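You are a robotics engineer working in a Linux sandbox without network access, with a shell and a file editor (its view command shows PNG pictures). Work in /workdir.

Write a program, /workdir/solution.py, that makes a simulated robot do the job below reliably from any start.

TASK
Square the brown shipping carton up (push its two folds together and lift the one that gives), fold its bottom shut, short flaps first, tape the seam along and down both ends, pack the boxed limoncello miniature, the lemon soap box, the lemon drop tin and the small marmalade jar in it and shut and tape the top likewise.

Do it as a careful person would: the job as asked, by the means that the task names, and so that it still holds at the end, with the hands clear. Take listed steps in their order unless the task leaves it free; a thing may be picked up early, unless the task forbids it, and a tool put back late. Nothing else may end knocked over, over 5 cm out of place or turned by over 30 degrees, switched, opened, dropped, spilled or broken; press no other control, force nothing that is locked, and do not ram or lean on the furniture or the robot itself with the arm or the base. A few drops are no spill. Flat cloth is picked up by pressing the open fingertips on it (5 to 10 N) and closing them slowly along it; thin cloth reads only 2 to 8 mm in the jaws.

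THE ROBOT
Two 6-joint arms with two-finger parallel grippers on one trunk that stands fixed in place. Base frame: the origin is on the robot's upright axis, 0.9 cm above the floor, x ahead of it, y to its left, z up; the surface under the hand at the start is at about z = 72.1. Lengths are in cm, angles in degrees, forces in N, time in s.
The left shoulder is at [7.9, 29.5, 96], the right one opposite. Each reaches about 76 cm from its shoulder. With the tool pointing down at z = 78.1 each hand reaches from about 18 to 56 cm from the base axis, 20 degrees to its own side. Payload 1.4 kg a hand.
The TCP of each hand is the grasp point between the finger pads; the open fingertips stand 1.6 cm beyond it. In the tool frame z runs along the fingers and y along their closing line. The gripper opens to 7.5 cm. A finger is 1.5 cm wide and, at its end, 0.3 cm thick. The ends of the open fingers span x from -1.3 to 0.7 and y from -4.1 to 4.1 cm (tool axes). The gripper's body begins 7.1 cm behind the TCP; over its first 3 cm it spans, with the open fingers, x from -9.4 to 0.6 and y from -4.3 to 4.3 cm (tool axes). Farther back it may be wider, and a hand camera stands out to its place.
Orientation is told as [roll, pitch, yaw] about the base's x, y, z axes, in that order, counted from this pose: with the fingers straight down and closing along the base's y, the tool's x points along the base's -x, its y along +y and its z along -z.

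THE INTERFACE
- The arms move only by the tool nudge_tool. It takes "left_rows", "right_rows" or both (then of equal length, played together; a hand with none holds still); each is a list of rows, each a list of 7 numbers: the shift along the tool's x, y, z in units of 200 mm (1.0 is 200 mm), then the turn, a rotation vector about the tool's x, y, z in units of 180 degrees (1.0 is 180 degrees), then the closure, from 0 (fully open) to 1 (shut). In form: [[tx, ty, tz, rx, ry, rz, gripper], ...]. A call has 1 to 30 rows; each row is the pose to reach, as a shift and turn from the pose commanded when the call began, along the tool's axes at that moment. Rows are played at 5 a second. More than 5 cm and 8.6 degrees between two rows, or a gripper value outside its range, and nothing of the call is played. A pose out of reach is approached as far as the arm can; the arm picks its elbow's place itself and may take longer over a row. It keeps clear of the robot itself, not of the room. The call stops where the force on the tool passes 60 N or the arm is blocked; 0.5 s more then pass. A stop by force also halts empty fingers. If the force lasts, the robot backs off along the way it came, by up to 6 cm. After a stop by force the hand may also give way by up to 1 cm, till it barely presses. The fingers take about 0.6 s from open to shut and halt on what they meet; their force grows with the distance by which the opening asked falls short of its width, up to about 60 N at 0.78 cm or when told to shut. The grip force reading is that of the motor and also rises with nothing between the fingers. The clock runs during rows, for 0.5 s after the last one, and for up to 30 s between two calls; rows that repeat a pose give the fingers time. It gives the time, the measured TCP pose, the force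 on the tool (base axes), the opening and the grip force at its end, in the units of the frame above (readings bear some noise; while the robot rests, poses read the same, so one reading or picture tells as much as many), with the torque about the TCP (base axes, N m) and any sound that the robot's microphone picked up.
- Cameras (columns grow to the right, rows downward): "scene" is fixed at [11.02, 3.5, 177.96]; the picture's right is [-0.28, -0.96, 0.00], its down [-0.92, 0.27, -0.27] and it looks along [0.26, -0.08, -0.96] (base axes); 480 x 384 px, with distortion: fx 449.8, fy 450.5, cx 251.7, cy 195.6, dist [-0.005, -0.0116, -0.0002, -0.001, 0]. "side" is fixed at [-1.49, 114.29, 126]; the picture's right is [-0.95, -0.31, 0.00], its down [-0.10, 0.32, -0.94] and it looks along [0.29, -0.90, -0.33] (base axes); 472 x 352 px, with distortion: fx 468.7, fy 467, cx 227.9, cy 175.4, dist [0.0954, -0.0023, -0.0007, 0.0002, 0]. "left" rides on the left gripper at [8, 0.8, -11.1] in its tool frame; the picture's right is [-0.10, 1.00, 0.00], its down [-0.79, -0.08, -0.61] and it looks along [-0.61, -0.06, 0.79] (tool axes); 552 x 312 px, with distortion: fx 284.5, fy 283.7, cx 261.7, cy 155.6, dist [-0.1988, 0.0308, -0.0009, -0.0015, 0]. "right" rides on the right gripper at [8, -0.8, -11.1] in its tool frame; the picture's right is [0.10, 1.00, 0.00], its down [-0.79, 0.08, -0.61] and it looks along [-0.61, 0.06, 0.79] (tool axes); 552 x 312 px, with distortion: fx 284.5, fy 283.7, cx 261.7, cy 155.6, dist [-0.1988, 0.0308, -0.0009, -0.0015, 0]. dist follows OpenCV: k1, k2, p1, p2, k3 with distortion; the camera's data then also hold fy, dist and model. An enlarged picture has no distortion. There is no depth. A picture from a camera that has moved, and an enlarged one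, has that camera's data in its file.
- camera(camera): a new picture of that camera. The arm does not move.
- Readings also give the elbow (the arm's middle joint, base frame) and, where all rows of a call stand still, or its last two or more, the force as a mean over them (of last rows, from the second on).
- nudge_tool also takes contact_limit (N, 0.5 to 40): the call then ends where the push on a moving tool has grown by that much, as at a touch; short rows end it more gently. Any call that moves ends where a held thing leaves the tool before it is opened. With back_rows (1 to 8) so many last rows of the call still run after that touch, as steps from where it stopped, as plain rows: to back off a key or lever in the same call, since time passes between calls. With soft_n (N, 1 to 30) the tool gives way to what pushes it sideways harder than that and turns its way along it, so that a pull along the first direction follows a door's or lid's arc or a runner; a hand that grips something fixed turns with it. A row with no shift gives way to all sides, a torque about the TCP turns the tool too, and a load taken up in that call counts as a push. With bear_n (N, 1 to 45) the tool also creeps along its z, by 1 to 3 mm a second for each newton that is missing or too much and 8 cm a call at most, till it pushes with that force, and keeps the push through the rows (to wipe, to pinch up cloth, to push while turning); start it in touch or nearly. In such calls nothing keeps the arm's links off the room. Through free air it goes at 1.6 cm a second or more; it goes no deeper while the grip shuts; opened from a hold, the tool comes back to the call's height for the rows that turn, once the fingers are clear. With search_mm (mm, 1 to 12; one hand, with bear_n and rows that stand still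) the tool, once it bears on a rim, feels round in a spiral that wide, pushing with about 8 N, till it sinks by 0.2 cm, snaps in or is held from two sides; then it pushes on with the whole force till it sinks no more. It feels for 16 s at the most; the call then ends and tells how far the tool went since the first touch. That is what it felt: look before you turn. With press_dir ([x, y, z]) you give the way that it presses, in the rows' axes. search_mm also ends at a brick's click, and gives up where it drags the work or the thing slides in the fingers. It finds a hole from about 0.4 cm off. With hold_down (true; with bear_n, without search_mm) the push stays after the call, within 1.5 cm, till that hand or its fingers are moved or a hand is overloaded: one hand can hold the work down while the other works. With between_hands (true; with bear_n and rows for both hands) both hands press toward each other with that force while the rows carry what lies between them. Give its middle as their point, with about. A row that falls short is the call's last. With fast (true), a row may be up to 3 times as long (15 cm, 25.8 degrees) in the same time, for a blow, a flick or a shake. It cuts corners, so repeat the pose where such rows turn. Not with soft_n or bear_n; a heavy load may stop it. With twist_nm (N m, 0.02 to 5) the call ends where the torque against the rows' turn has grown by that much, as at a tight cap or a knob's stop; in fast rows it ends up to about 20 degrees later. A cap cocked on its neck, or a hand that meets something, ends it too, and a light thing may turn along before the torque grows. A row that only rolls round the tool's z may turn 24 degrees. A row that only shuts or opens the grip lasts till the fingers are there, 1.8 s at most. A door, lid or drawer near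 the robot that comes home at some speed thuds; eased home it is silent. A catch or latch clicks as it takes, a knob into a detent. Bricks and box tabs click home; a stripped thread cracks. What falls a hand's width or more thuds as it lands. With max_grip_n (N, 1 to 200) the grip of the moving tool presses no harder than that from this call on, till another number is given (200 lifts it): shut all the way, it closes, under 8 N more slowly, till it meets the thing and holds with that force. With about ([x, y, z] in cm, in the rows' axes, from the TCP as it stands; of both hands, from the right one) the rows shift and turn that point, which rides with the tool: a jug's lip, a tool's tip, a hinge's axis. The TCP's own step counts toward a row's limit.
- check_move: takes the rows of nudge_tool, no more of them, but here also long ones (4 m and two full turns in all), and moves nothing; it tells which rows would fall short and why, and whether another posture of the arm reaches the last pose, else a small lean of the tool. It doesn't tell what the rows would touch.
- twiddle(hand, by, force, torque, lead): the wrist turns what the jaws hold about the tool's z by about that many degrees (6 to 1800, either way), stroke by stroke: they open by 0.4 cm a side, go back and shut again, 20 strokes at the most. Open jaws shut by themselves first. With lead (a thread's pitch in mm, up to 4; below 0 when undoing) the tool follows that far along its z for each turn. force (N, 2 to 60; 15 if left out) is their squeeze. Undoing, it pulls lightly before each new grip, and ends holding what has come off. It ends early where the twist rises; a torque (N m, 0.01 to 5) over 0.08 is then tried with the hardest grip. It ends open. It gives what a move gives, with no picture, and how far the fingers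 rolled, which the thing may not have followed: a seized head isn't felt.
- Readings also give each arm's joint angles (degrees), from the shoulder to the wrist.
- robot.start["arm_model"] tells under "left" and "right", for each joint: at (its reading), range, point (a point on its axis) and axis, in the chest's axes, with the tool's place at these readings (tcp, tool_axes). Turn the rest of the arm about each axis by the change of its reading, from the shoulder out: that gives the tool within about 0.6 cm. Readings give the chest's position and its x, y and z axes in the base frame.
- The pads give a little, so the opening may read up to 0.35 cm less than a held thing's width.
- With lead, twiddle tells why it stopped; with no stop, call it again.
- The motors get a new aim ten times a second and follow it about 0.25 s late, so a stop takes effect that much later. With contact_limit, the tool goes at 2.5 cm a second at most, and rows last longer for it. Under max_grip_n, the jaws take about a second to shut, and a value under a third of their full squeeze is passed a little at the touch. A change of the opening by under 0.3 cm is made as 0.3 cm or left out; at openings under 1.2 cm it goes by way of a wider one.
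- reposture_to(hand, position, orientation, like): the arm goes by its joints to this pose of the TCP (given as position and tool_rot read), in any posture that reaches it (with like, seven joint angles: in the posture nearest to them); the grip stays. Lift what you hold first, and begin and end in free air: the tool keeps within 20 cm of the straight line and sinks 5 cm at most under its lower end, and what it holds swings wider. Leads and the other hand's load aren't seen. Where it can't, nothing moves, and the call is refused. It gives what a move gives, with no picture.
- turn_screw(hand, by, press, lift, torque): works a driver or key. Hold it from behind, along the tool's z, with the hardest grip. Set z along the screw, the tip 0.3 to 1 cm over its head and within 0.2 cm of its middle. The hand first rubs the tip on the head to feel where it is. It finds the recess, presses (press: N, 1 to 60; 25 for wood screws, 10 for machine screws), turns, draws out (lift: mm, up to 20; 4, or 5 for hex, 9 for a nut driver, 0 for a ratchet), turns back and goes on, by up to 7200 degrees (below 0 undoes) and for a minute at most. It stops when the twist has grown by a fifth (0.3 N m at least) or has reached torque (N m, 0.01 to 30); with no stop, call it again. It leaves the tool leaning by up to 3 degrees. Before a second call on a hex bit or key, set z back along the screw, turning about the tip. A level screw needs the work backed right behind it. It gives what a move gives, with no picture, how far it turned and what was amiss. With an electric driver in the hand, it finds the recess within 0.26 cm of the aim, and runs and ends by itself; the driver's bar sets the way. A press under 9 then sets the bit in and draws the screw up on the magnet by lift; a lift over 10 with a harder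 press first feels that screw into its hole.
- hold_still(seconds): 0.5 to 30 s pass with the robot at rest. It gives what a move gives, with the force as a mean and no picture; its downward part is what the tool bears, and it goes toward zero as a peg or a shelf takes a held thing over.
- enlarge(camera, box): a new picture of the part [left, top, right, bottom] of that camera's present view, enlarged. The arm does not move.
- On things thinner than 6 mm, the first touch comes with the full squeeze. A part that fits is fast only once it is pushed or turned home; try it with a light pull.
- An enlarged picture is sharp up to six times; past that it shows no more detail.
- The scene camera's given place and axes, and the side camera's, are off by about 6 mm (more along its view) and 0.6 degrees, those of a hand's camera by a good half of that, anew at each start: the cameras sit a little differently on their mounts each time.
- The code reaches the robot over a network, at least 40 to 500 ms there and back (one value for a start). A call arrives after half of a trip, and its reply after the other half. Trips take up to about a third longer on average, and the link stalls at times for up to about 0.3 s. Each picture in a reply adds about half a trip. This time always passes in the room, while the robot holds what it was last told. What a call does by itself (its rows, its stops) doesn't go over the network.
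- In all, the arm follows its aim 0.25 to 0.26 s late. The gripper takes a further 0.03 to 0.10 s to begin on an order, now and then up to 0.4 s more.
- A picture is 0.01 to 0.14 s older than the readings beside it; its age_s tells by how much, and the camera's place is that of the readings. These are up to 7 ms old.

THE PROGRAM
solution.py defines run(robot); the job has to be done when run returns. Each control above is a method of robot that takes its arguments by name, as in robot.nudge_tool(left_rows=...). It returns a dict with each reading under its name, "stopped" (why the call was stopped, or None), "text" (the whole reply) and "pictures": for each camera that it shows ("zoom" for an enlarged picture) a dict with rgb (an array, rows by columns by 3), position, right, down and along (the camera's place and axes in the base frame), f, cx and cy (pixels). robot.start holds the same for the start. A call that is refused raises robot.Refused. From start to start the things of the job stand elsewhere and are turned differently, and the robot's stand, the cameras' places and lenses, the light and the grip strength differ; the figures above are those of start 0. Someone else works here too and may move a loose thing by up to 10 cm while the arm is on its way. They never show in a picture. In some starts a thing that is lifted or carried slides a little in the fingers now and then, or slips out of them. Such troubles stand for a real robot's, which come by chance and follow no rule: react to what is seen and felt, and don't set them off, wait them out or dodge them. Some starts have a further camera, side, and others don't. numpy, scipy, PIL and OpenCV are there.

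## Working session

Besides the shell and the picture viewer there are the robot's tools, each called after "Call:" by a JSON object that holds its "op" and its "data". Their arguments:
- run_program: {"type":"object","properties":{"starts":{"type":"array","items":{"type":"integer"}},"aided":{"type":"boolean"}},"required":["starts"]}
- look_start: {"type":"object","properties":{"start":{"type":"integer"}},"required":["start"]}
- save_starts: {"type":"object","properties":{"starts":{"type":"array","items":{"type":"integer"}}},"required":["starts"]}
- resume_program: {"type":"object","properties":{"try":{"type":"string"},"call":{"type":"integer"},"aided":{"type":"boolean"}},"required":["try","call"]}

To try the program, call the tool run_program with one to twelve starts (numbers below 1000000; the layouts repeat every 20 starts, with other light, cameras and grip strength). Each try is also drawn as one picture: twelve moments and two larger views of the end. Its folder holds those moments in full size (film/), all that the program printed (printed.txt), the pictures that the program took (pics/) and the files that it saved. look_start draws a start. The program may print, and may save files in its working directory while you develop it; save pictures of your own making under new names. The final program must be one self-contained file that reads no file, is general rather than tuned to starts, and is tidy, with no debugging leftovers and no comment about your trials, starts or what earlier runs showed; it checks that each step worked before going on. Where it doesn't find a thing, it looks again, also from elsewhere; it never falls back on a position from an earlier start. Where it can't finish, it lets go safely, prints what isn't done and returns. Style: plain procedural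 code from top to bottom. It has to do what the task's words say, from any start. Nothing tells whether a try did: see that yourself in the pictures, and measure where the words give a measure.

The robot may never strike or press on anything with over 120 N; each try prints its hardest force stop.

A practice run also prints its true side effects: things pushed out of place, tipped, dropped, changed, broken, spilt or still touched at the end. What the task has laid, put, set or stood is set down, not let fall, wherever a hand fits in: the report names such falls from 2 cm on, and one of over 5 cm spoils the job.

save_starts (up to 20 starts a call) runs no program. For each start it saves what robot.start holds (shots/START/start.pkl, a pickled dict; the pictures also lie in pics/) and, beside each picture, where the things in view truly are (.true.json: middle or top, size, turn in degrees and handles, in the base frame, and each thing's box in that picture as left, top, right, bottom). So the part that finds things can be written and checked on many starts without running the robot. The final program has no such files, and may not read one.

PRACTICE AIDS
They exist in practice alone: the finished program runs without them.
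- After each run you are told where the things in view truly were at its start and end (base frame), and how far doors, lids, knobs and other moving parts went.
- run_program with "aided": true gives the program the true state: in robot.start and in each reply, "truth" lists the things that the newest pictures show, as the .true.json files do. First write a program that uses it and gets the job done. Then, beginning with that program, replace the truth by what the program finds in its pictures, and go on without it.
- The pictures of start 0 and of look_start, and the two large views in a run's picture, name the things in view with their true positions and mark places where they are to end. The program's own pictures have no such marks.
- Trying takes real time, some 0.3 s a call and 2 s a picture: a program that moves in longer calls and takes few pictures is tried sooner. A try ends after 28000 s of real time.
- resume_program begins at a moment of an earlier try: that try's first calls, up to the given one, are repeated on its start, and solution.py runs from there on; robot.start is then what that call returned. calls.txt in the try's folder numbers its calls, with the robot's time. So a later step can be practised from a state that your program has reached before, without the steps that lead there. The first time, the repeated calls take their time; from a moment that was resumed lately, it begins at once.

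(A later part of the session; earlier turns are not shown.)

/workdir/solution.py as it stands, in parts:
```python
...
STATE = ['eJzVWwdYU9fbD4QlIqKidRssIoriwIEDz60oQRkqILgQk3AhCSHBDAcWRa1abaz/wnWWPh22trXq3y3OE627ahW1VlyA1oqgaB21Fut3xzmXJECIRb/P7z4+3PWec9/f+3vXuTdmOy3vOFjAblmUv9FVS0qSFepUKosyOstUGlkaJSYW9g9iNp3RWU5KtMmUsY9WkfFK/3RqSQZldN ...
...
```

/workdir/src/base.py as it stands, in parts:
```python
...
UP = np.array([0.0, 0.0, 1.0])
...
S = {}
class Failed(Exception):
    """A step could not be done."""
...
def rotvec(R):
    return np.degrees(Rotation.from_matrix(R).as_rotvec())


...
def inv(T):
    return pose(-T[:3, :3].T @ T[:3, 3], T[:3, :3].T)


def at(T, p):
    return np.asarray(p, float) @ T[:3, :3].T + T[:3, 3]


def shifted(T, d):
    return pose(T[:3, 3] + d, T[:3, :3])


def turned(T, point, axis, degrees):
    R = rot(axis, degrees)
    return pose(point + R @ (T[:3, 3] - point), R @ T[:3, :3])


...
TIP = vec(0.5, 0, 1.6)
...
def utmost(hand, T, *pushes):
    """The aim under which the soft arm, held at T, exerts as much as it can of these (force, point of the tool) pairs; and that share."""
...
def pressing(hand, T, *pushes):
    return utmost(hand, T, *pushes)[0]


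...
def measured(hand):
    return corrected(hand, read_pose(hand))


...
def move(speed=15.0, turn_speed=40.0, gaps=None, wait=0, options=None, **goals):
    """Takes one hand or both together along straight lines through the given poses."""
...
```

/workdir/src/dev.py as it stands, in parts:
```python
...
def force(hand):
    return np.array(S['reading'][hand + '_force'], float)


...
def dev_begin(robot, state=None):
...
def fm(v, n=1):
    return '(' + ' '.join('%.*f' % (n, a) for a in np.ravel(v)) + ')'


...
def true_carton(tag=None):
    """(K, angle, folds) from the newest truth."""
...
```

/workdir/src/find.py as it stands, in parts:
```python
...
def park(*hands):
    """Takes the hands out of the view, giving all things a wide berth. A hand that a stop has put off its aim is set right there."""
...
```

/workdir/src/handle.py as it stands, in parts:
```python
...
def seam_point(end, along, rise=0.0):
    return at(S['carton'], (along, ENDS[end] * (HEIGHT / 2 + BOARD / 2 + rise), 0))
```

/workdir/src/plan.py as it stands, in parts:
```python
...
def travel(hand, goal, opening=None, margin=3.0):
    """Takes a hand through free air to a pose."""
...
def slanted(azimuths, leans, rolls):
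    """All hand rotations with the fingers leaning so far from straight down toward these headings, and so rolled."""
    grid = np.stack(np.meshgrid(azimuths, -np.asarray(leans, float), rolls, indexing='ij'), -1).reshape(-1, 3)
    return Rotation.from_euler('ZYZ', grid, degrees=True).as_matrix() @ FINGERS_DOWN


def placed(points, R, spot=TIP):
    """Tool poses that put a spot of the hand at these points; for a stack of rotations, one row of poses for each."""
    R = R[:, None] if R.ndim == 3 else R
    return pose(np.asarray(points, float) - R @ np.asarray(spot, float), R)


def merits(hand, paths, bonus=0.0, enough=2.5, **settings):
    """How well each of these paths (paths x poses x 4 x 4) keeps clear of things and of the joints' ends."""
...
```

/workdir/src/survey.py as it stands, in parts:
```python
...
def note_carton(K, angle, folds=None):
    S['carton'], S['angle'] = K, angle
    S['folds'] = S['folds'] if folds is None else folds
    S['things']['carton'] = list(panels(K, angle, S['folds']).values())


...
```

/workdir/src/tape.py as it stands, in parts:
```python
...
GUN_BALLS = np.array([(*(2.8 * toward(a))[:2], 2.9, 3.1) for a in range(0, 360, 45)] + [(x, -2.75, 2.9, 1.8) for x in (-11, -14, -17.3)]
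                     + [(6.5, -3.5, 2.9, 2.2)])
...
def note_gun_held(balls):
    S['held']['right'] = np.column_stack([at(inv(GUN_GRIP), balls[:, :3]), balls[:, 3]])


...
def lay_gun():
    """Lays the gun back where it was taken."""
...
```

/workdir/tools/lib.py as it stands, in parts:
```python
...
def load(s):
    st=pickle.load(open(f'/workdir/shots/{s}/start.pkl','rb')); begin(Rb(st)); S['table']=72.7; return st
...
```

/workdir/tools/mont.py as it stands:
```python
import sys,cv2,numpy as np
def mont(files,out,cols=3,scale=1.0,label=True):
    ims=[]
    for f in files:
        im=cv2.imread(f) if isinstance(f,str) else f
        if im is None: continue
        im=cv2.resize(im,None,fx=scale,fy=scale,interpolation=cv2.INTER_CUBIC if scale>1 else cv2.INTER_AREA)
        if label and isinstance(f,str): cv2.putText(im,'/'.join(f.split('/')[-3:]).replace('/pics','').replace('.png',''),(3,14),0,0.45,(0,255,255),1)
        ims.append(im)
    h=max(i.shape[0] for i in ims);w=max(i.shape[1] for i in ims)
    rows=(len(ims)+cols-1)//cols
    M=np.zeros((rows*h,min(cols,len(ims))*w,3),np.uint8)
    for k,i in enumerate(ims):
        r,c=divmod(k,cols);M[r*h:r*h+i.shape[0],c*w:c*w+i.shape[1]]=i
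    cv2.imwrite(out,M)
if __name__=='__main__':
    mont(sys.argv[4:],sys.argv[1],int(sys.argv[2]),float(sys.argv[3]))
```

```bash
cd /workdir && cat > exp/stuck.py <<'EOF'
#use base plan see spot find survey square handle tape close pack dev
SEE_LEGS = False
def where():
    S['robot'].camera(camera='scene')
    K = shifted(true_carton()[0], S['bias'])
    return K, K[2, 3] - S['bias'][2] > 85.7
def free():
    T = measured('left'); p = at(T, TIP); z = T[:3, 2]; side = np.cross(UP, z)
    for tag, a, b in (('s15', 0, 15), ('r20', 20, 0), ('r-20', -20, 0), ('r40', 40, 0), ('r-40', -40, 0), ('s30', 0, 30), ('r70', 70, 0), ('r-70', -70, 0)):
        try: move(left=turned(turned(T, p, z, a), p, side, b), speed=6, turn_speed=25, wait=2)
        except Failed: continue
        if not where()[1]: return tag + fm(measured('left')[2, :3], 2)
    raise Failed('still stuck')
def run(robot):
    dev_begin(robot, STATE); S['checked'] = 1
    del S['things']['gun']; note_gun_held(GUN_BALLS); lay_gun(); park('right')
    move(left=[shifted(measured('left'), 1.0 * UP), shifted(measured('left'), 2.3 * UP)], speed=6)
    print('first', free())
    dice = np.random.default_rng(1); t0 = time.time(); rec = []
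    for trial in range(130):
        K, _ = where() if trial == 0 or stuck else (K, 0)
        if abs(K[2, 1]) < 0.99: print('tipped'); break
        note_carton(K, S['angle'])
        turns = slanted(range(-170, 60, 8), range(20, 69, 8), range(0, 360, 15))
        holds = placed([seam_point('bottom', dice.uniform(-5.5, -3)) + dice.uniform(4.8, 6) * np.cross(UP, K[:3, 0])], turns)
        ok = (merits('left', holds, opening=0.1, touching=True) > 1.2) & (utmost('left', holds[:, 0], (-28 * UP, TIP))[1] > 0.85)
        want = dice.choice([0.2, 0.45, 0.6, 0.7, 0.75, 0.8, 0.85])
        cost = np.abs(np.abs(turns[:, 2, 1]) - want) + 0.12 * dice.random(len(turns)) + 9 * ~ok + 0.002 * np.linalg.norm(rotvec(turns @ S['aim']['left'][:3, :3].T), axis=1) * (trial % 10 > 0)
        T = holds[cost.argmin(), 0]
        try:
            travel('left', shifted(T, 2.5 * UP), 0.1, margin=1.5)
            move(left=[T] + [pressing('left', T, (-push * UP, TIP)) for push in (8, 28)], speed=5, wait=8)
        except Failed as e: print(e); stuck = True; continue
        M, f = measured('left'), force('left')[2]
        move(left=[T, shifted(T, 1.8 * UP)], speed=8, wait=1)
        K0 = K; K, stuck = where()
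        rec.append((M, K0, f, stuck)); pickle.dump(rec, open('rec.pkl', 'wb'))
        if stuck: print(trial, fm(M[2, :3], 2), '%.0f' % f, fm(at(inv(K0) @ M, TIP)), 'STUCK', free())
    print(len(rec))
EOF
python3 tools/build.py exp/stuck.py 099_start3/ck_c383
```

```text
099_start3/ck_c383 call 383
```

Call:
{"op": "resume_program", "data": {"try": "099_start3", "call": 383, "aided": true}}

```text
start 3: the program crashed; ended at 1007 s after 124 calls; force stops 0; side effects: order carton back bottom is still touched; picture: runs/102_start3/film.png
truly, at the start (base frame, cm): brown shipping carton middle [37.4, -17.9, 73.1], turned -74.0 degrees; boxed limoncello miniature middle [49.3, 16.1, 75.5], turned -150.0 degrees; brown shipping carton inside top [33.1, -19.1, 80.7], turned -74.0 degrees; lemon soap box middle [45.3, 24.0, 75.1], turned -150.0 degrees; lemon drop tin middle [58.5, 8.6, 75.2], turned -153.0 degrees; small marmalade jar middle [50.0, 4.2, 75.7], turned -153.0 degrees; brown shipping carton left bottom flap middle [28.2, -16.8, 73.7], turned to 0.0 degrees (shut 90.0, open 0.0); brown shipping carton left wall middle [36.4, -14.5, 73.7], turned to 2.0 degrees (shut 90.0, open 0.0); brown shipping carton front bottom flap middle [28.8, -20.3, 73.1], turned to 0.0 degrees (shut 90.0, open 0.0); brown shipping carton left top flap middle [44.6, -12.1, 73.7], turned to 0.0 degrees (shut 90.0, open 0.0); brown shipping carton front top flap middle [45.9, -15.4, 73.1], turned to 0.0 degrees (shut 90.0, open 0.0); terracotta tile middle [41.5, 59.3, 73.3], turned -94.0 degrees; brown shipping carton back bottom flap middle [33.0, -34.7, 74.0], turned to 0.0 degrees (shut 90.0, open 0.0); brown shipping carton back wall middle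 [41.5, -32.3, 74.0], turned to 178.0 degrees (shut 90.0, open 0.0); brown shipping carton back top flap middle [50.0, -29.8, 74.0], turned to 0.0 degrees (shut 90.0, open 0.0); folded blue t-shirt middle [60.8, 57.1, 78.0], turned -94.0 degrees
truly, at the end (base frame, cm): brown shipping carton middle [32.6, -11.6, 85.5], turned -74.0 degrees; boxed limoncello miniature middle [49.3, 16.1, 75.5], turned -150.0 degrees; brown shipping carton inside top [39.7, -9.5, 90.4], turned -74.0 degrees; lemon soap box middle [45.3, 24.0, 75.1], turned -150.0 degrees; lemon drop tin middle [58.5, 8.6, 75.2], turned -153.0 degrees; small marmalade jar middle [50.0, 4.2, 75.7], turned -153.0 degrees; brown shipping carton back bottom flap middle [43.6, -9.1, 91.2], turned to 90.3 degrees (shut 90.0, open 0.0); brown shipping carton left bottom flap middle [37.6, -2.8, 90.6], turned to 90.0 degrees (shut 90.0, open 0.0); brown shipping carton back wall middle [47.5, -8.0, 86.4], turned to 92.6 degrees (shut 90.0, open 0.0); brown shipping carton left wall middle [37.0, 1.0, 85.9], turned to 87.4 degrees (shut 90.0, open 0.0); brown shipping carton front bottom flap middle [36.0, -10.6, 90.8], turned to 89.8 degrees (shut 90.0, open 0.0); brown shipping carton right bottom flap middle [42.0, -16.9, 90.6], turned to 90.0 degrees (shut 90.0, open 0.0); brown shipping carton back top flap middle [48.0, -7.9, 77.5], turned to -0.5 degrees (shut 90.0, open 0.0); brown shipping carton left top flap middle [37.4, 1.1, 77.5], turned to 0.0 degrees (shut 90.0, open 0.0); brown shipping carton front top flap middle [33.1, -11.5, 76.7], turned to 0.4 degrees (shut 90.0, open 0.0); order board middle [50.2, 14.3, 73.3], turned -153.0 degrees
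truly, parts that move: brown shipping carton left bottom flap turns from 90 (shut) to 0 (open) degrees: 0 at the start, 0 to 90 on the way, 90 at the end; brown shipping carton left wall turns from 90 (shut) to 0 (open) degrees: 2 at the start, 2 to 87.4 on the way, 87.4 at the end; brown shipping carton front bottom flap turns from 90 (shut) to 0 (open) degrees: 0 at the start, 0 to 90.3 on the way, 89.8 at the end; brown shipping carton left top flap turns from 90 (shut) to 0 (open) degrees: 0 at the start, 0 to 0 on the way, 0 at the end; brown shipping carton front top flap turns from 90 (shut) to 0 (open) degrees: 0 at the start, -0.4 to 1 on the way, 0.4 at the end; brown shipping carton back bottom flap turns from 90 (shut) to 0 (open) degrees: 0 at the start, 0 to 90.3 on the way, 90.3 at the end; brown shipping carton back wall turns from 90 (shut) to 0 (open) degrees: 178 at the start, 92.6 to 178 on the way, 92.6 at the end; brown shipping carton back top flap turns from 90 (shut) to 0 (open) degrees: 0 at the start, -0.5 to 1.7 on the way, -0.5 at the end
   unreachable ('(46.9 -7.1 92.3)', '(30 72 14 75 51 14)', '-11')
first r20(-0.47 -0.70 -0.54)
2 (-0.23 0.82 -0.52) 25 (-4.0 -4.4 5.0) STUCK s15(-0.19 0.68 -0.71)
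   unreachable ('(43.6 -7.0 93.2)', '(55 69 14 82 124 -10)', '-11')
5 (-0.21 0.74 -0.64) 26 (-5.0 -4.4 4.9) STUCK r20(0.06 0.78 -0.62)
10 (-0.21 -0.82 -0.53) 26 (-4.5 -4.1 4.9) STUCK r40(-0.70 -0.50 -0.51)
12 (-0.21 -0.82 -0.53) 25 (-3.5 -4.2 5.0) STUCK r40(-0.69 -0.51 -0.51)
Traceback (most recent call last):
  File "solution.py", line 2529, in run
    if stuck: print(trial, fm(M[2, :3], 2), '%.0f' % f, fm(at(inv(K0) @ M, TIP)), 'STUCK', free())
                                                                                           ~~~~^^
  File "solution.py", line 2504, in free
    raise Failed('still stuck')
<run_path>.Failed: still stuck
```

```bash
cd /workdir; python3 - <<'EOF'
exec(open('/workdir/tools/lib.py').read())
for M,K,f,s in pickle.load(open('runs/102_start3/rec.pkl','rb')): print(fm(M[2,:3],2),'%.0f'%f,fm(at(inv(K)@M,TIP)),s)
EOF
python3 -c "import mujoco" 2>&1
```

```text
(-0.65 0.19 -0.74) 25 (-4.6 -3.8 5.6) False
(-0.74 0.43 -0.52) 24 (-4.8 -4.2 5.2) False
(-0.23 0.82 -0.52) 25 (-4.0 -4.4 5.0) True
(0.00 0.77 -0.64) 26 (-3.7 -4.2 5.1) False
(-0.28 0.14 -0.95) 23 (-5.4 -4.1 5.7) False
(-0.21 0.74 -0.64) 26 (-5.0 -4.4 4.9) True
(-0.38 0.21 -0.90) 24 (-4.1 -3.9 4.6) False
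(-0.37 0.67 -0.64) 24 (-5.1 -4.2 5.0) False
(-0.47 0.48 -0.75) 23 (-6.2 -4.2 5.1) False
(-0.47 0.48 -0.74) 23 (-6.0 -4.4 5.0) False
(-0.21 -0.82 -0.53) 26 (-4.5 -4.1 4.9) True
(-0.72 -0.44 -0.53) 26 (-3.8 -3.9 5.8) False
(-0.21 -0.82 -0.53) 25 (-3.5 -4.2 5.0) True
(-0.64 -0.66 -0.40) 25 (-4.4 -4.1 5.0) False
(-0.39 -0.67 -0.63) 26 (-5.6 -4.4 6.0) False
(-0.37 -0.67 -0.64) 26 (-4.3 -4.2 5.2) False
(-0.38 -0.67 -0.63) 26 (-4.1 -4.4 5.5) False
(-0.42 -0.74 -0.53) 25 (-4.7 -4.1 5.5) True
```

```bash
cd /workdir && python3 - <<'EOF'
s=open('exp/stuck.py').read()
s=s.replace("for trial in range(130):","plan = [(0.22, -0.82, 28), (0.42, -0.74, 28), (-0.21, -0.95, 14)] + [(-0.21, -0.82, f) for f in (6, 8, 10, 12, 14, 16, 18, 20, 24)]\n    for trial, (wx, wy, F) in enumerate(plan):")
s=s.replace("cost = np.abs(np.abs(turns[:, 2, 1]) - want) + 0.12 * dice.random(len(turns)) + 9 * ~ok + 0.002 *","cost = np.abs(turns[:, 2, 1] - wy) + np.abs(turns[:, 2, 0] - wx) + 9 * ~ok + 0.0002 *").replace(" * (trial % 10 > 0)","")
s=s.replace("for push in (8, 28)]","for push in (5, F)]")
s=s.replace("        if stuck: print(trial, fm(M[2, :3], 2), '%.0f' % f, fm(at(inv(K0) @ M, TIP)), 'STUCK', free())","        print(F, fm(M[2, :3], 2), '%.0f' % f, fm(at(inv(K0) @ M, TIP)), stuck)\n        if stuck and trial > 2: break\n        if stuck: free()")
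open('exp/stuck.py','w').write(s)
EOF
python3 tools/build.py exp/stuck.py 099_start3/ck_c383
```

```text
099_start3/ck_c383 call 383
```

Call:
{"op": "resume_program", "data": {"try": "099_start3", "call": 383, "aided": true}}

```text
start 3: the program ran to its end; ended at 866 s after 69 calls; force stops 0; side effects: order carton back bottom is still touched; picture: runs/103_start3/film.png
truly, at the start (base frame, cm): brown shipping carton middle [37.4, -17.9, 73.1], turned -74.0 degrees; boxed limoncello miniature middle [49.3, 16.1, 75.5], turned -150.0 degrees; brown shipping carton inside top [33.1, -19.1, 80.7], turned -74.0 degrees; lemon soap box middle [45.3, 24.0, 75.1], turned -150.0 degrees; lemon drop tin middle [58.5, 8.6, 75.2], turned -153.0 degrees; small marmalade jar middle [50.0, 4.2, 75.7], turned -153.0 degrees; brown shipping carton left bottom flap middle [28.2, -16.8, 73.7], turned to 0.0 degrees (shut 90.0, open 0.0); brown shipping carton left wall middle [36.4, -14.5, 73.7], turned to 2.0 degrees (shut 90.0, open 0.0); brown shipping carton front bottom flap middle [28.8, -20.3, 73.1], turned to 0.0 degrees (shut 90.0, open 0.0); brown shipping carton left top flap middle [44.6, -12.1, 73.7], turned to 0.0 degrees (shut 90.0, open 0.0); brown shipping carton front top flap middle [45.9, -15.4, 73.1], turned to 0.0 degrees (shut 90.0, open 0.0); terracotta tile middle [41.5, 59.3, 73.3], turned -94.0 degrees; brown shipping carton back bottom flap middle [33.0, -34.7, 74.0], turned to 0.0 degrees (shut 90.0, open 0.0); brown shipping carton back wall middle [41.5, -32.3, 74.0], turned to 178.0 degrees (shut 90.0, open 0.0); brown shipping carton back top flap middle [50.0, -29.8, 74.0], turned to 0.0 degrees (shut 90.0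, open 0.0); folded blue t-shirt middle [60.8, 57.1, 78.0], turned -94.0 degrees
truly, at the end (base frame, cm): brown shipping carton middle [38.6, -19.1, 86.1], turned -50.0 degrees; boxed limoncello miniature middle [49.3, 16.1, 75.5], turned -150.0 degrees; brown shipping carton inside top [44.6, -14.4, 90.5], turned -50.0 degrees; lemon soap box middle [45.3, 24.0, 75.1], turned -150.0 degrees; lemon drop tin middle [58.5, 8.6, 75.2], turned -153.0 degrees; small marmalade jar middle [50.0, 4.2, 75.7], turned -153.0 degrees; brown shipping carton back bottom flap middle [48.0, -12.4, 91.1], turned to 90.2 degrees (shut 90.0, open 0.0); brown shipping carton left bottom flap middle [40.0, -9.1, 91.1], turned to 89.9 degrees (shut 90.0, open 0.0); brown shipping carton back wall middle [50.8, -9.8, 86.1], turned to 92.6 degrees (shut 90.0, open 0.0); brown shipping carton left wall middle [37.5, -5.9, 86.6], turned to 87.4 degrees (shut 90.0, open 0.0); brown shipping carton front bottom flap middle [41.6, -16.9, 91.1], turned to 90.0 degrees (shut 90.0, open 0.0); brown shipping carton right bottom flap middle [49.6, -20.2, 90.4], turned to 89.9 degrees (shut 90.0, open 0.0); brown shipping carton back top flap middle [50.5, -9.4, 77.2], turned to 0.1 degrees (shut 90.0, open 0.0); brown shipping carton left top flap middle [37.3, -5.6, 78.1], turned to 0.0 degrees (shut 90.0, open 0.0); brown shipping carton front top flap middle [38.3, -18.8, 77.2], turned to 0.3 degrees (shut 90.0, open 0.0); order board middle [50.2, 14.3, 73.3], turned -153.0 degrees
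truly, parts that move: brown shipping carton left bottom flap turns from 90 (shut) to 0 (open) degrees: 0 at the start, 0 to 90 on the way, 89.9 at the end; brown shipping carton left wall turns from 90 (shut) to 0 (open) degrees: 2 at the start, 2 to 87.4 on the way, 87.4 at the end; brown shipping carton front bottom flap turns from 90 (shut) to 0 (open) degrees: 0 at the start, 0 to 90.3 on the way, 90 at the end; brown shipping carton left top flap turns from 90 (shut) to 0 (open) degrees: 0 at the start, 0 to 0 on the way, 0 at the end; brown shipping carton front top flap turns from 90 (shut) to 0 (open) degrees: 0 at the start, -0.4 to 0.4 on the way, 0.3 at the end; brown shipping carton back bottom flap turns from 90 (shut) to 0 (open) degrees: 0 at the start, 0 to 90.3 on the way, 90.2 at the end; brown shipping carton back wall turns from 90 (shut) to 0 (open) degrees: 178 at the start, 92.6 to 178 on the way, 92.6 at the end; brown shipping carton back top flap turns from 90 (shut) to 0 (open) degrees: 0 at the start, -0.2 to 1.7 on the way, 0.1 at the end
   unreachable ('(47.0 -7.1 92.6)', '(30 72 14 75 51 14)', '-11')
first r40(-0.69 -0.49 -0.53)
28 (0.19 -0.74 -0.64) 27 (-4.6 -4.2 6.0) True
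   unreachable ('(47.7 -6.9 92.7)', '(29 72 14 79 56 41)', '-11')
28 (0.17 -0.65 -0.74) 24 (-3.8 -4.3 5.5) False
14 (-0.22 -0.83 -0.51) 12 (-4.5 -4.8 5.8) False
6 (-0.22 -0.83 -0.51) 6 (-4.3 -5.1 5.0) False
8 (-0.22 -0.83 -0.51) 8 (-3.8 -5.0 5.5) False
10 (-0.22 -0.83 -0.51) 10 (-3.7 -4.9 5.4) False
12 (-0.22 -0.83 -0.52) 12 (-4.5 -4.9 5.2) False
14 (-0.22 -0.83 -0.51) 13 (-5.2 -4.9 5.1) False
16 (-0.22 -0.83 -0.52) 16 (-3.9 -4.7 5.3) False
18 (-0.22 -0.83 -0.52) 18 (-3.3 -4.6 6.0) False
20 (-0.22 -0.83 -0.51) 20 (-3.9 -4.6 5.5) False
24 (-0.21 -0.82 -0.52) 22 (-5.5 -4.2 5.9) True
12
```

```bash
cd /workdir && grep -n -A40 "CHECKPOINT 6" runs/099_start19/log.txt | cut -c1-150 | head -34; grep -n "gun" runs/099_start19/log.txt | head -12;  echo == 16;  grep -A24 "CHECKPOINT 6" runs/099_start16/log.txt | cut -c1-150; echo == 18; grep -B8 -A12 "Trouble" runs/099_start18/log.txt | cut -c1-150
```

```text
90:CHECKPOINT 6 call 1103 clock 1745.8
91-   close gun 0.63 (0.7 0.3) 1
92-   gun grip 2.18
93-   hold 2.9 share 0.84 aim 12.9 real 5.5 (44 42 84 14 83 -9)
94-   hold 2.6 share 1.00 aim 7.2 real 5.2 (25 58 63 31 44 7)
95-   [1152] heard: snap
96-   tape 5 9 3 True 26
97-[1166] tape_end: (49 -12 -43) a90  sh0.88 | a90 
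98-   seam (0.5 0.5 0.5 0.5 0.5 0.6 0.6 0.6 0.6)
99-CHECKPOINT 7 call 1175 clock 1898.0
100-   close gun 0.49 (-1.0 -1.0) 147
101-Trouble: the tape gun is not back in its place
102-   FAILED [1210] put_gun_back:1834
103-[1219] take_stock: (49 -12 -43) a90  sh0.88 | a90 
104-   close gun 0.51 (-1.3 0.0) 143
105-Trouble: the tape gun is not back in its place
106-   FAILED [1256] put_gun_back:1834
107-[1265] take_stock: (49 -12 -43) a90  sh0.88 | a90 
108-   close gun 0.46 (-1.5 -1.0) 145
109-Trouble: the tape gun is not back in its place
110-   FAILED [1295] put_gun_back:1834
111-[1304] take_stock: (49 -12 -43) a90  sh0.88 | a90 
112-   close gun 0.47 (-1.8 -0.7) 144
113-Trouble: the tape gun is not back in its place
114-   FAILED [1334] put_gun_back:1834
115-[1343] take_stock: (49 -12 -43) a90  sh0.88 | a90 
116-   close gun 0.47 (-2.2 -0.2) 144
117-Trouble: the tape gun is not back in its place
118-   FAILED [1373] put_gun_back:1834
119-[1382] take_stock: (49 -12 -43) a90  sh0.87 | a90 
120-Not done: put the tape gun back
1:   seek gun right 0.49 (65.7 -40.4 73.5) 60 0.0 6
2:   seek gun right 0.58 (67.5 -38.6 73.5) 55 0.0 6
26:   gun move [ -8.   2. -10.] room 11.7
27:   close gun 0.46 (-0.8 -1.2) 146
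28:   gun move [ -8.  -2. -10.] room 15.0
29:   close gun 0.49 (-0.7 -1.3) 144
30:   gun move [-8.  4.  0.] room 10.8
31:   gun move [-10.   0.   0.] room 13.1
32:   gun move [-12.   0.  10.] room 12.6
33:   gun grip 2.18
91:   close gun 0.63 (0.7 0.3) 1
92:   gun grip 2.18
== 16
CHECKPOINT 6 call 951 clock 1698.6
   close gun 0.71 (0.7 -0.2) 1
   gun grip 2.2
   hold 2.9 share 0.82 aim 13.3 real 5.5 (48 51 69 21 83 -8)
Trouble: the carton gives way to the tape gun
   FAILED [973] roll:1876 < tape_seam:1935 < tape_end:2048
   [980] heard: snap
[987] take_stock: (48 -18 -47) a89  sh0.85 | a90 
   seam (0.0 -0.0 -0.0 -0.0 0.0 -0.0 -0.0 -0.0 -0.0)
[989] tape_end: (48 -18 -47) a89 (89 91) sh0.87 | a90 bt=90 ft=90
   close gun 0.71 (0.7 -0.2) 1
   gun grip 2.18
   hold 2.9 share 0.82 aim 13.3 real 5.5 (48 51 69 21 83 -8)
   hold 2.6 share 0.94 aim 7.3 real 5.3 (30 64 53 30 37 -21)
   [1037] heard: snap
   tape 4 10 3 True 26
[1051] tape_end: (48 -18 -47) a89  sh0.80 | a90 
   seam (0.6 0.6 0.6 0.7 0.7 0.6 0.7 0.6 0.7)
CHECKPOINT 7 call 1060 clock 1942.5
   close gun 0.43 (0.3 -0.3) 2
CHECKPOINT 8 call 1079 clock 1974.0
The carton is packed, and taped at both ends.
== 18
[867] bend: (42 -20 -82) a87 (24) sh0.63 | a87 ft=24 lt=88 rt=83
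[886] carry r 2.4 0-9 to (40 -19 -48): (40 -19 -48) a88  sh0.77 | a87 lt=88 rt=83
[921] front (8 -2 11 2) 16/16: (40 -19 -49) a88 (48 24) sh0.77 | a89 bt=47 ft=24
[954] back (4 0 7 0) 14/14: (40 -19 -49) a88 (48 48) sh0.71 | a89 bt=47 ft=48 lt=88
CHECKPOINT 6 call 955 clock 1757.7
   close gun 0.57 (0.0 0.0) 0
   gun grip 2.18
   [961] stopped in row 7 (right hand): the held thing left the tool; the commanded pose is now the measured one
Trouble: a thing slipped out of the right hand
   FAILED [962] check_loads:325 < play:351 < move:371 < take_gun:1822 < tape_end:2047
[971] take_stock: (40 -19 -49) a89 (48 48) sh0.71 | a89 bt=47 ft=48 lt=88
   close gun 0.58 (0.0 -0.2) 1
   gun grip 2.18
   hold 3.0 share 0.71 aim 14.3 real 6.6 (57 41 95 -5 96 5)
   hold 2.9 share 1.00 aim 8.7 real 5.5 (36 60 58 39 42 -15)
   [1019] heard: snap
   tape 4 10 3 True 26
[1032] tape_end: (40 -19 -49) a88  sh0.78 | a89 
   seam (0.7 0.8 0.8 0.8 0.8 0.9 0.9 0.8 0.9)
CHECKPOINT 7 call 1042 clock 1958.2
CHECKPOINT 8 call 1044 clock 1961.3
```

```bash
cd /workdir && python3 tools/mont.py /tmp/m.png 3 1 $(ls runs/099_start19/film/* | sed -n '1p;11,12p'); sed -n 1,125p src/survey.py
```

```text
# ---------------------------------------------------------------- what is where

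BULK = {'gun': [(pose((0, 0, 2.9)), (5, 5, 2.9)), (pose((8, -4.5, 2.9)), (3.8, 2.8, 2.9)), (pose((-12.3, -2.75, 2.9)), (6.5, 1.4, 1.8))],
        'board': [(pose(), (9.5, 14, 0.85))], 'leaflet': [(pose(SHEET_SLOPE @ (0, 15, -5), SHEET_SLOPE), (21, 15, 6))]}
ALIKE = {'flat carton': 0.45, 'gun': 0.55, **dict.fromkeys(GOODS, 0.58)}


def note_carton(K, angle, folds=None):
    S['carton'], S['angle'] = K, angle
    S['folds'] = S['folds'] if folds is None else folds
    S['things']['carton'] = list(panels(K, angle, S['folds']).values())


def note_thing(name, G):
    """G is the thing's pose on what it lies on."""
    S['poses'][name], bulk = G, BULK.get(name) or [(pose(S['sizes'][name] * UP / 2), S['sizes'][name] / 2)]
    S['things'][name] = [(G @ T, vec(*half)) for T, half in bulk]


def boxes_but(*names):
    return [box for name, thing in S['things'].items() if name not in names for box in thing]


def on_bench(p):
    return vec(*p[:2], S['table'])


def underlay(p):
    """The point of the board or else of the bench that lies under a point."""
    p = on_bench(p)
    return p + sum(box[1] * UP for box in S['things'].get('board', ()) if box_distance(p, box) < 0)


def views_on(middle, radius):
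    """Views of a place, one after the other: the scene camera's, then those of the hands from several sides."""
    park(*HANDS)
    yield look('scene', middle, radius)
    for hand in sorted(HANDS, key=lambda h: -SIDE[h] * middle[1]):
        for T in viewpoints(hand, middle, 3):
            yield look_from(hand, T)
        park(hand)


def apart_from(view, name):
    """The view, with the other known things that might be mistaken for this one hidden."""
    hidden = view['hidden'].copy()
    for T, half in boxes_but(name, 'board', 'leaflet', 'carton' if name == 'flat carton' else None):
        paint(hidden, view, at(T, CUBE * half))
    return {**view, 'hidden': hidden}


def seek(name, middle, reach, views=()):
    """The pose of a thing that is within reach of a point. New views are taken till one shows it well, or several agree on it."""
    middle, finds = np.array(middle), []
    for view in itertools.chain(views, views_on(middle, reach + 8)):
        score, G, parts = spot(apart_from(view, name), name, [middle], reach)
        hidden = sample(view['hidden'], project(view, at(G, [points.mean(0) for _, points in parts]))[0], 1)
        if S.get('verbose', 0) > (score > ALIKE[name] and parts is LOOKS[name][1] and view['owner'] == 'scene'): print('   seek', name, view['owner'], '%.2f' % score, fm(G[:3, 3]), '%.0f' % heading(G[:3, 0]), hidden.sum(), len(parts))  #dev
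        expected = name != 'gun' or (name in S['poses'] and apart(G, S['poses'][name])[1] < 20)
        if not hidden[0] or (expected and not hidden[-1]):
            finds.append((score, G, parts))
            agreeing = [find for find in finds if apart(find[1], G)[0] < 2]
            score, G, parts = max(agreeing, key=lambda find: find[0])
            if score > ALIKE[name] - 0.05 * min(len(agreeing) - 1, 3):
                S['sizes'][name] = np.ptp(parts[0][1], axis=0).round(2)
                park(*HANDS)
                return G
        elif score > ALIKE[name]:
            middle[:] = G[:3, 3]
    raise Failed('the %s is not to be seen' % name)


def see_thing(name, reach=15):
    """Finds a thing again, on the board or on the bench."""
    G = seek(name, underlay(S['poses'][name][:3, 3]), reach)
    under = underlay(G[:3, 3])
    note_thing(name, G if abs(G[2, 3] - under[2]) < 0.3 else seek(name, under, 3))


def glance_at(name):
    """Notes where a thing lies now, if the scene camera shows it."""
    middle = underlay(S['poses'][name][:3, 3])
    score, G, _ = spot(apart_from(look('scene', middle, 23), name), name, [middle], 15)
    if score > ALIKE[name]:
        note_thing(name, pose(underlay(G[:3, 3]), G[:3, :3]))


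def see_close(hand, name):
    """The hand's camera looks at the thing that it is about to take; tells whether this lies about where it was."""
    before, view = S['poses'][name], look(hand)
    score, G, _ = spot(apart_from(view, name), name, [before[:3, 3]], 11)
    keep_close(view, name, before, score, G)  #dev
    distance, angle = apart(G, before)
    there = distance < 1.8 and (score > 0.48 if name in GOODS else score > 0.3 and (angle < 25 or score < 0.5))
    if there and name in GOODS:
        note_thing(name, pose(G[:3, 3], before[:3, :3]))
    return there


def see_flat_carton(middle, reach, height_spread=0.01):
    """Finds the flat carton; its size in the picture tells the bench's height."""
    G = seek('flat carton', middle, reach)
    view = look('scene', G[:3, 3])
    found = fit_edges(lambda v: (list(panels(lying(*v[:3], FLAT_ANGLE, v[3]), FLAT_ANGLE).values()), [view['pose']]),
                      (*G[:2, 3], heading(G[:3, 0]), S['table']), (1, 1, 3, height_spread), [view], (20, 8, 3, 2))[0]
    S['table'] = found[3]
    note_carton(lying(*found[:3], FLAT_ANGLE, found[3]), FLAT_ANGLE)
    return view


def see_bench_edge(view):
    """The line that best parts the grey bench top from what is in front of it: its normal and distance."""
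    seen = from_above(view, view['hidden'], S['table'], 1) == 0
    tint = from_above(view, tints(view['rgb']), S['table'])
    tint -= np.median(tint[seen & (np.abs(MAP[..., :2] - (52, -30)) < (18, 35)).all(-1)], 0)
    grey = (np.abs(tint[..., 1:].sum(-1)) < 0.15) & (np.abs(tint[..., 1]) < 0.08) & (tint[..., 0] > -0.25)
    near = (np.abs(MAP[..., :2] - (25, -22)) < (25, 42)).all(-1)
    votes, lines = np.where(seen, 2.0 * grey - 1, -0.02)[near], []
    for yaw in range(-40, 41):
        counts, steps = np.histogram(MAP[near] @ -toward(yaw), 160, (-80, 0), weights=votes)
        lines.append((counts.cumsum().max(), yaw, -steps[1 + counts.cumsum().argmax()]))
    return toward(max(lines)[1]), max(lines)[2]


def survey():
```

View /tmp/m.png

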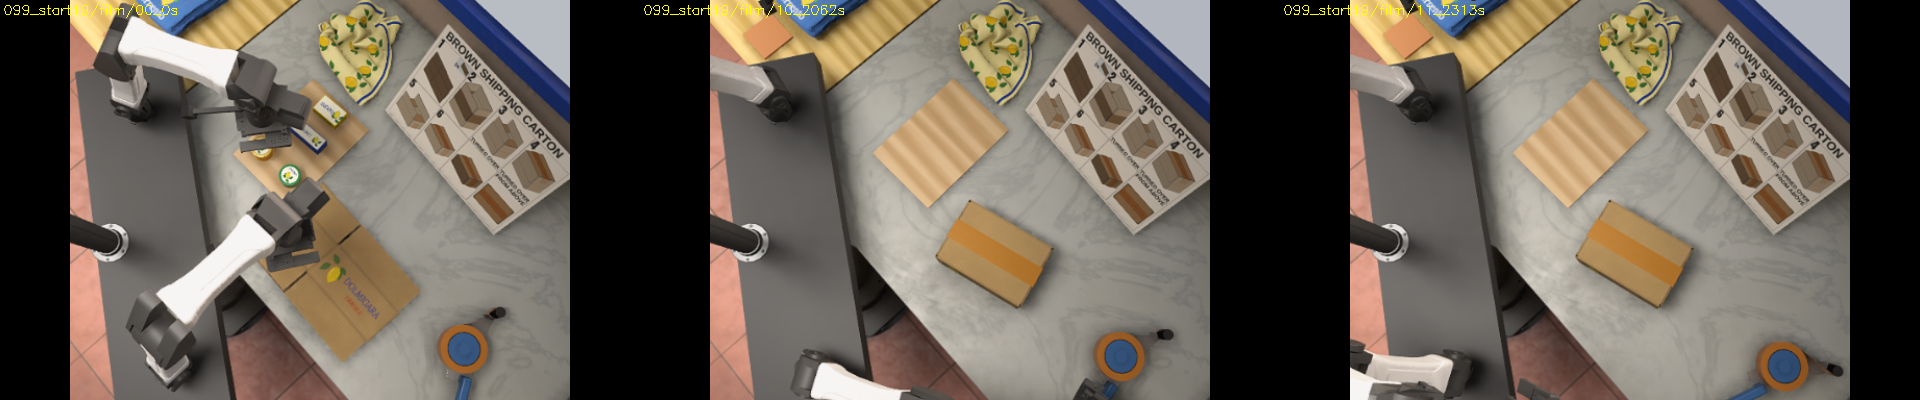

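```bash
cd /workdir && wc -l src/*.py && ls runs | tail -20 && cat exp/all.py
```

```text
   406 src/base.py
    93 src/close.py
   230 src/dev.py
   115 src/find.py
   406 src/handle.py
    76 src/main.py
   202 src/pack.py
   178 src/plan.py
   191 src/see.py
    95 src/spot.py
   171 src/square.py
   169 src/survey.py
   222 src/tape.py
  2554 total
095_start9
096_start2
097_start9
098_start7
099_start1
099_start10
099_start11
099_start12
099_start13
099_start14
099_start16
099_start18
099_start19
099_start3
099_start4
099_start5
100_start3
101_start3
102_start3
103_start3
#use base plan see spot find survey square handle tape close pack main dev
whole_job = run
SEE_LEGS = True
def run(robot):
    import sys, contextlib
    with open('log.txt', 'w', buffering=1) as f, contextlib.redirect_stdout(f):
        try: whole_job(robot)
        except Exception as e: print('CRASH', repr(e), whence(e))
    lines = open('log.txt').read().split('\n')
    print('\n'.join(l[:150] for l in lines if l.startswith(('Trouble', 'CRASH', 'Not done', 'The carton'))))
```

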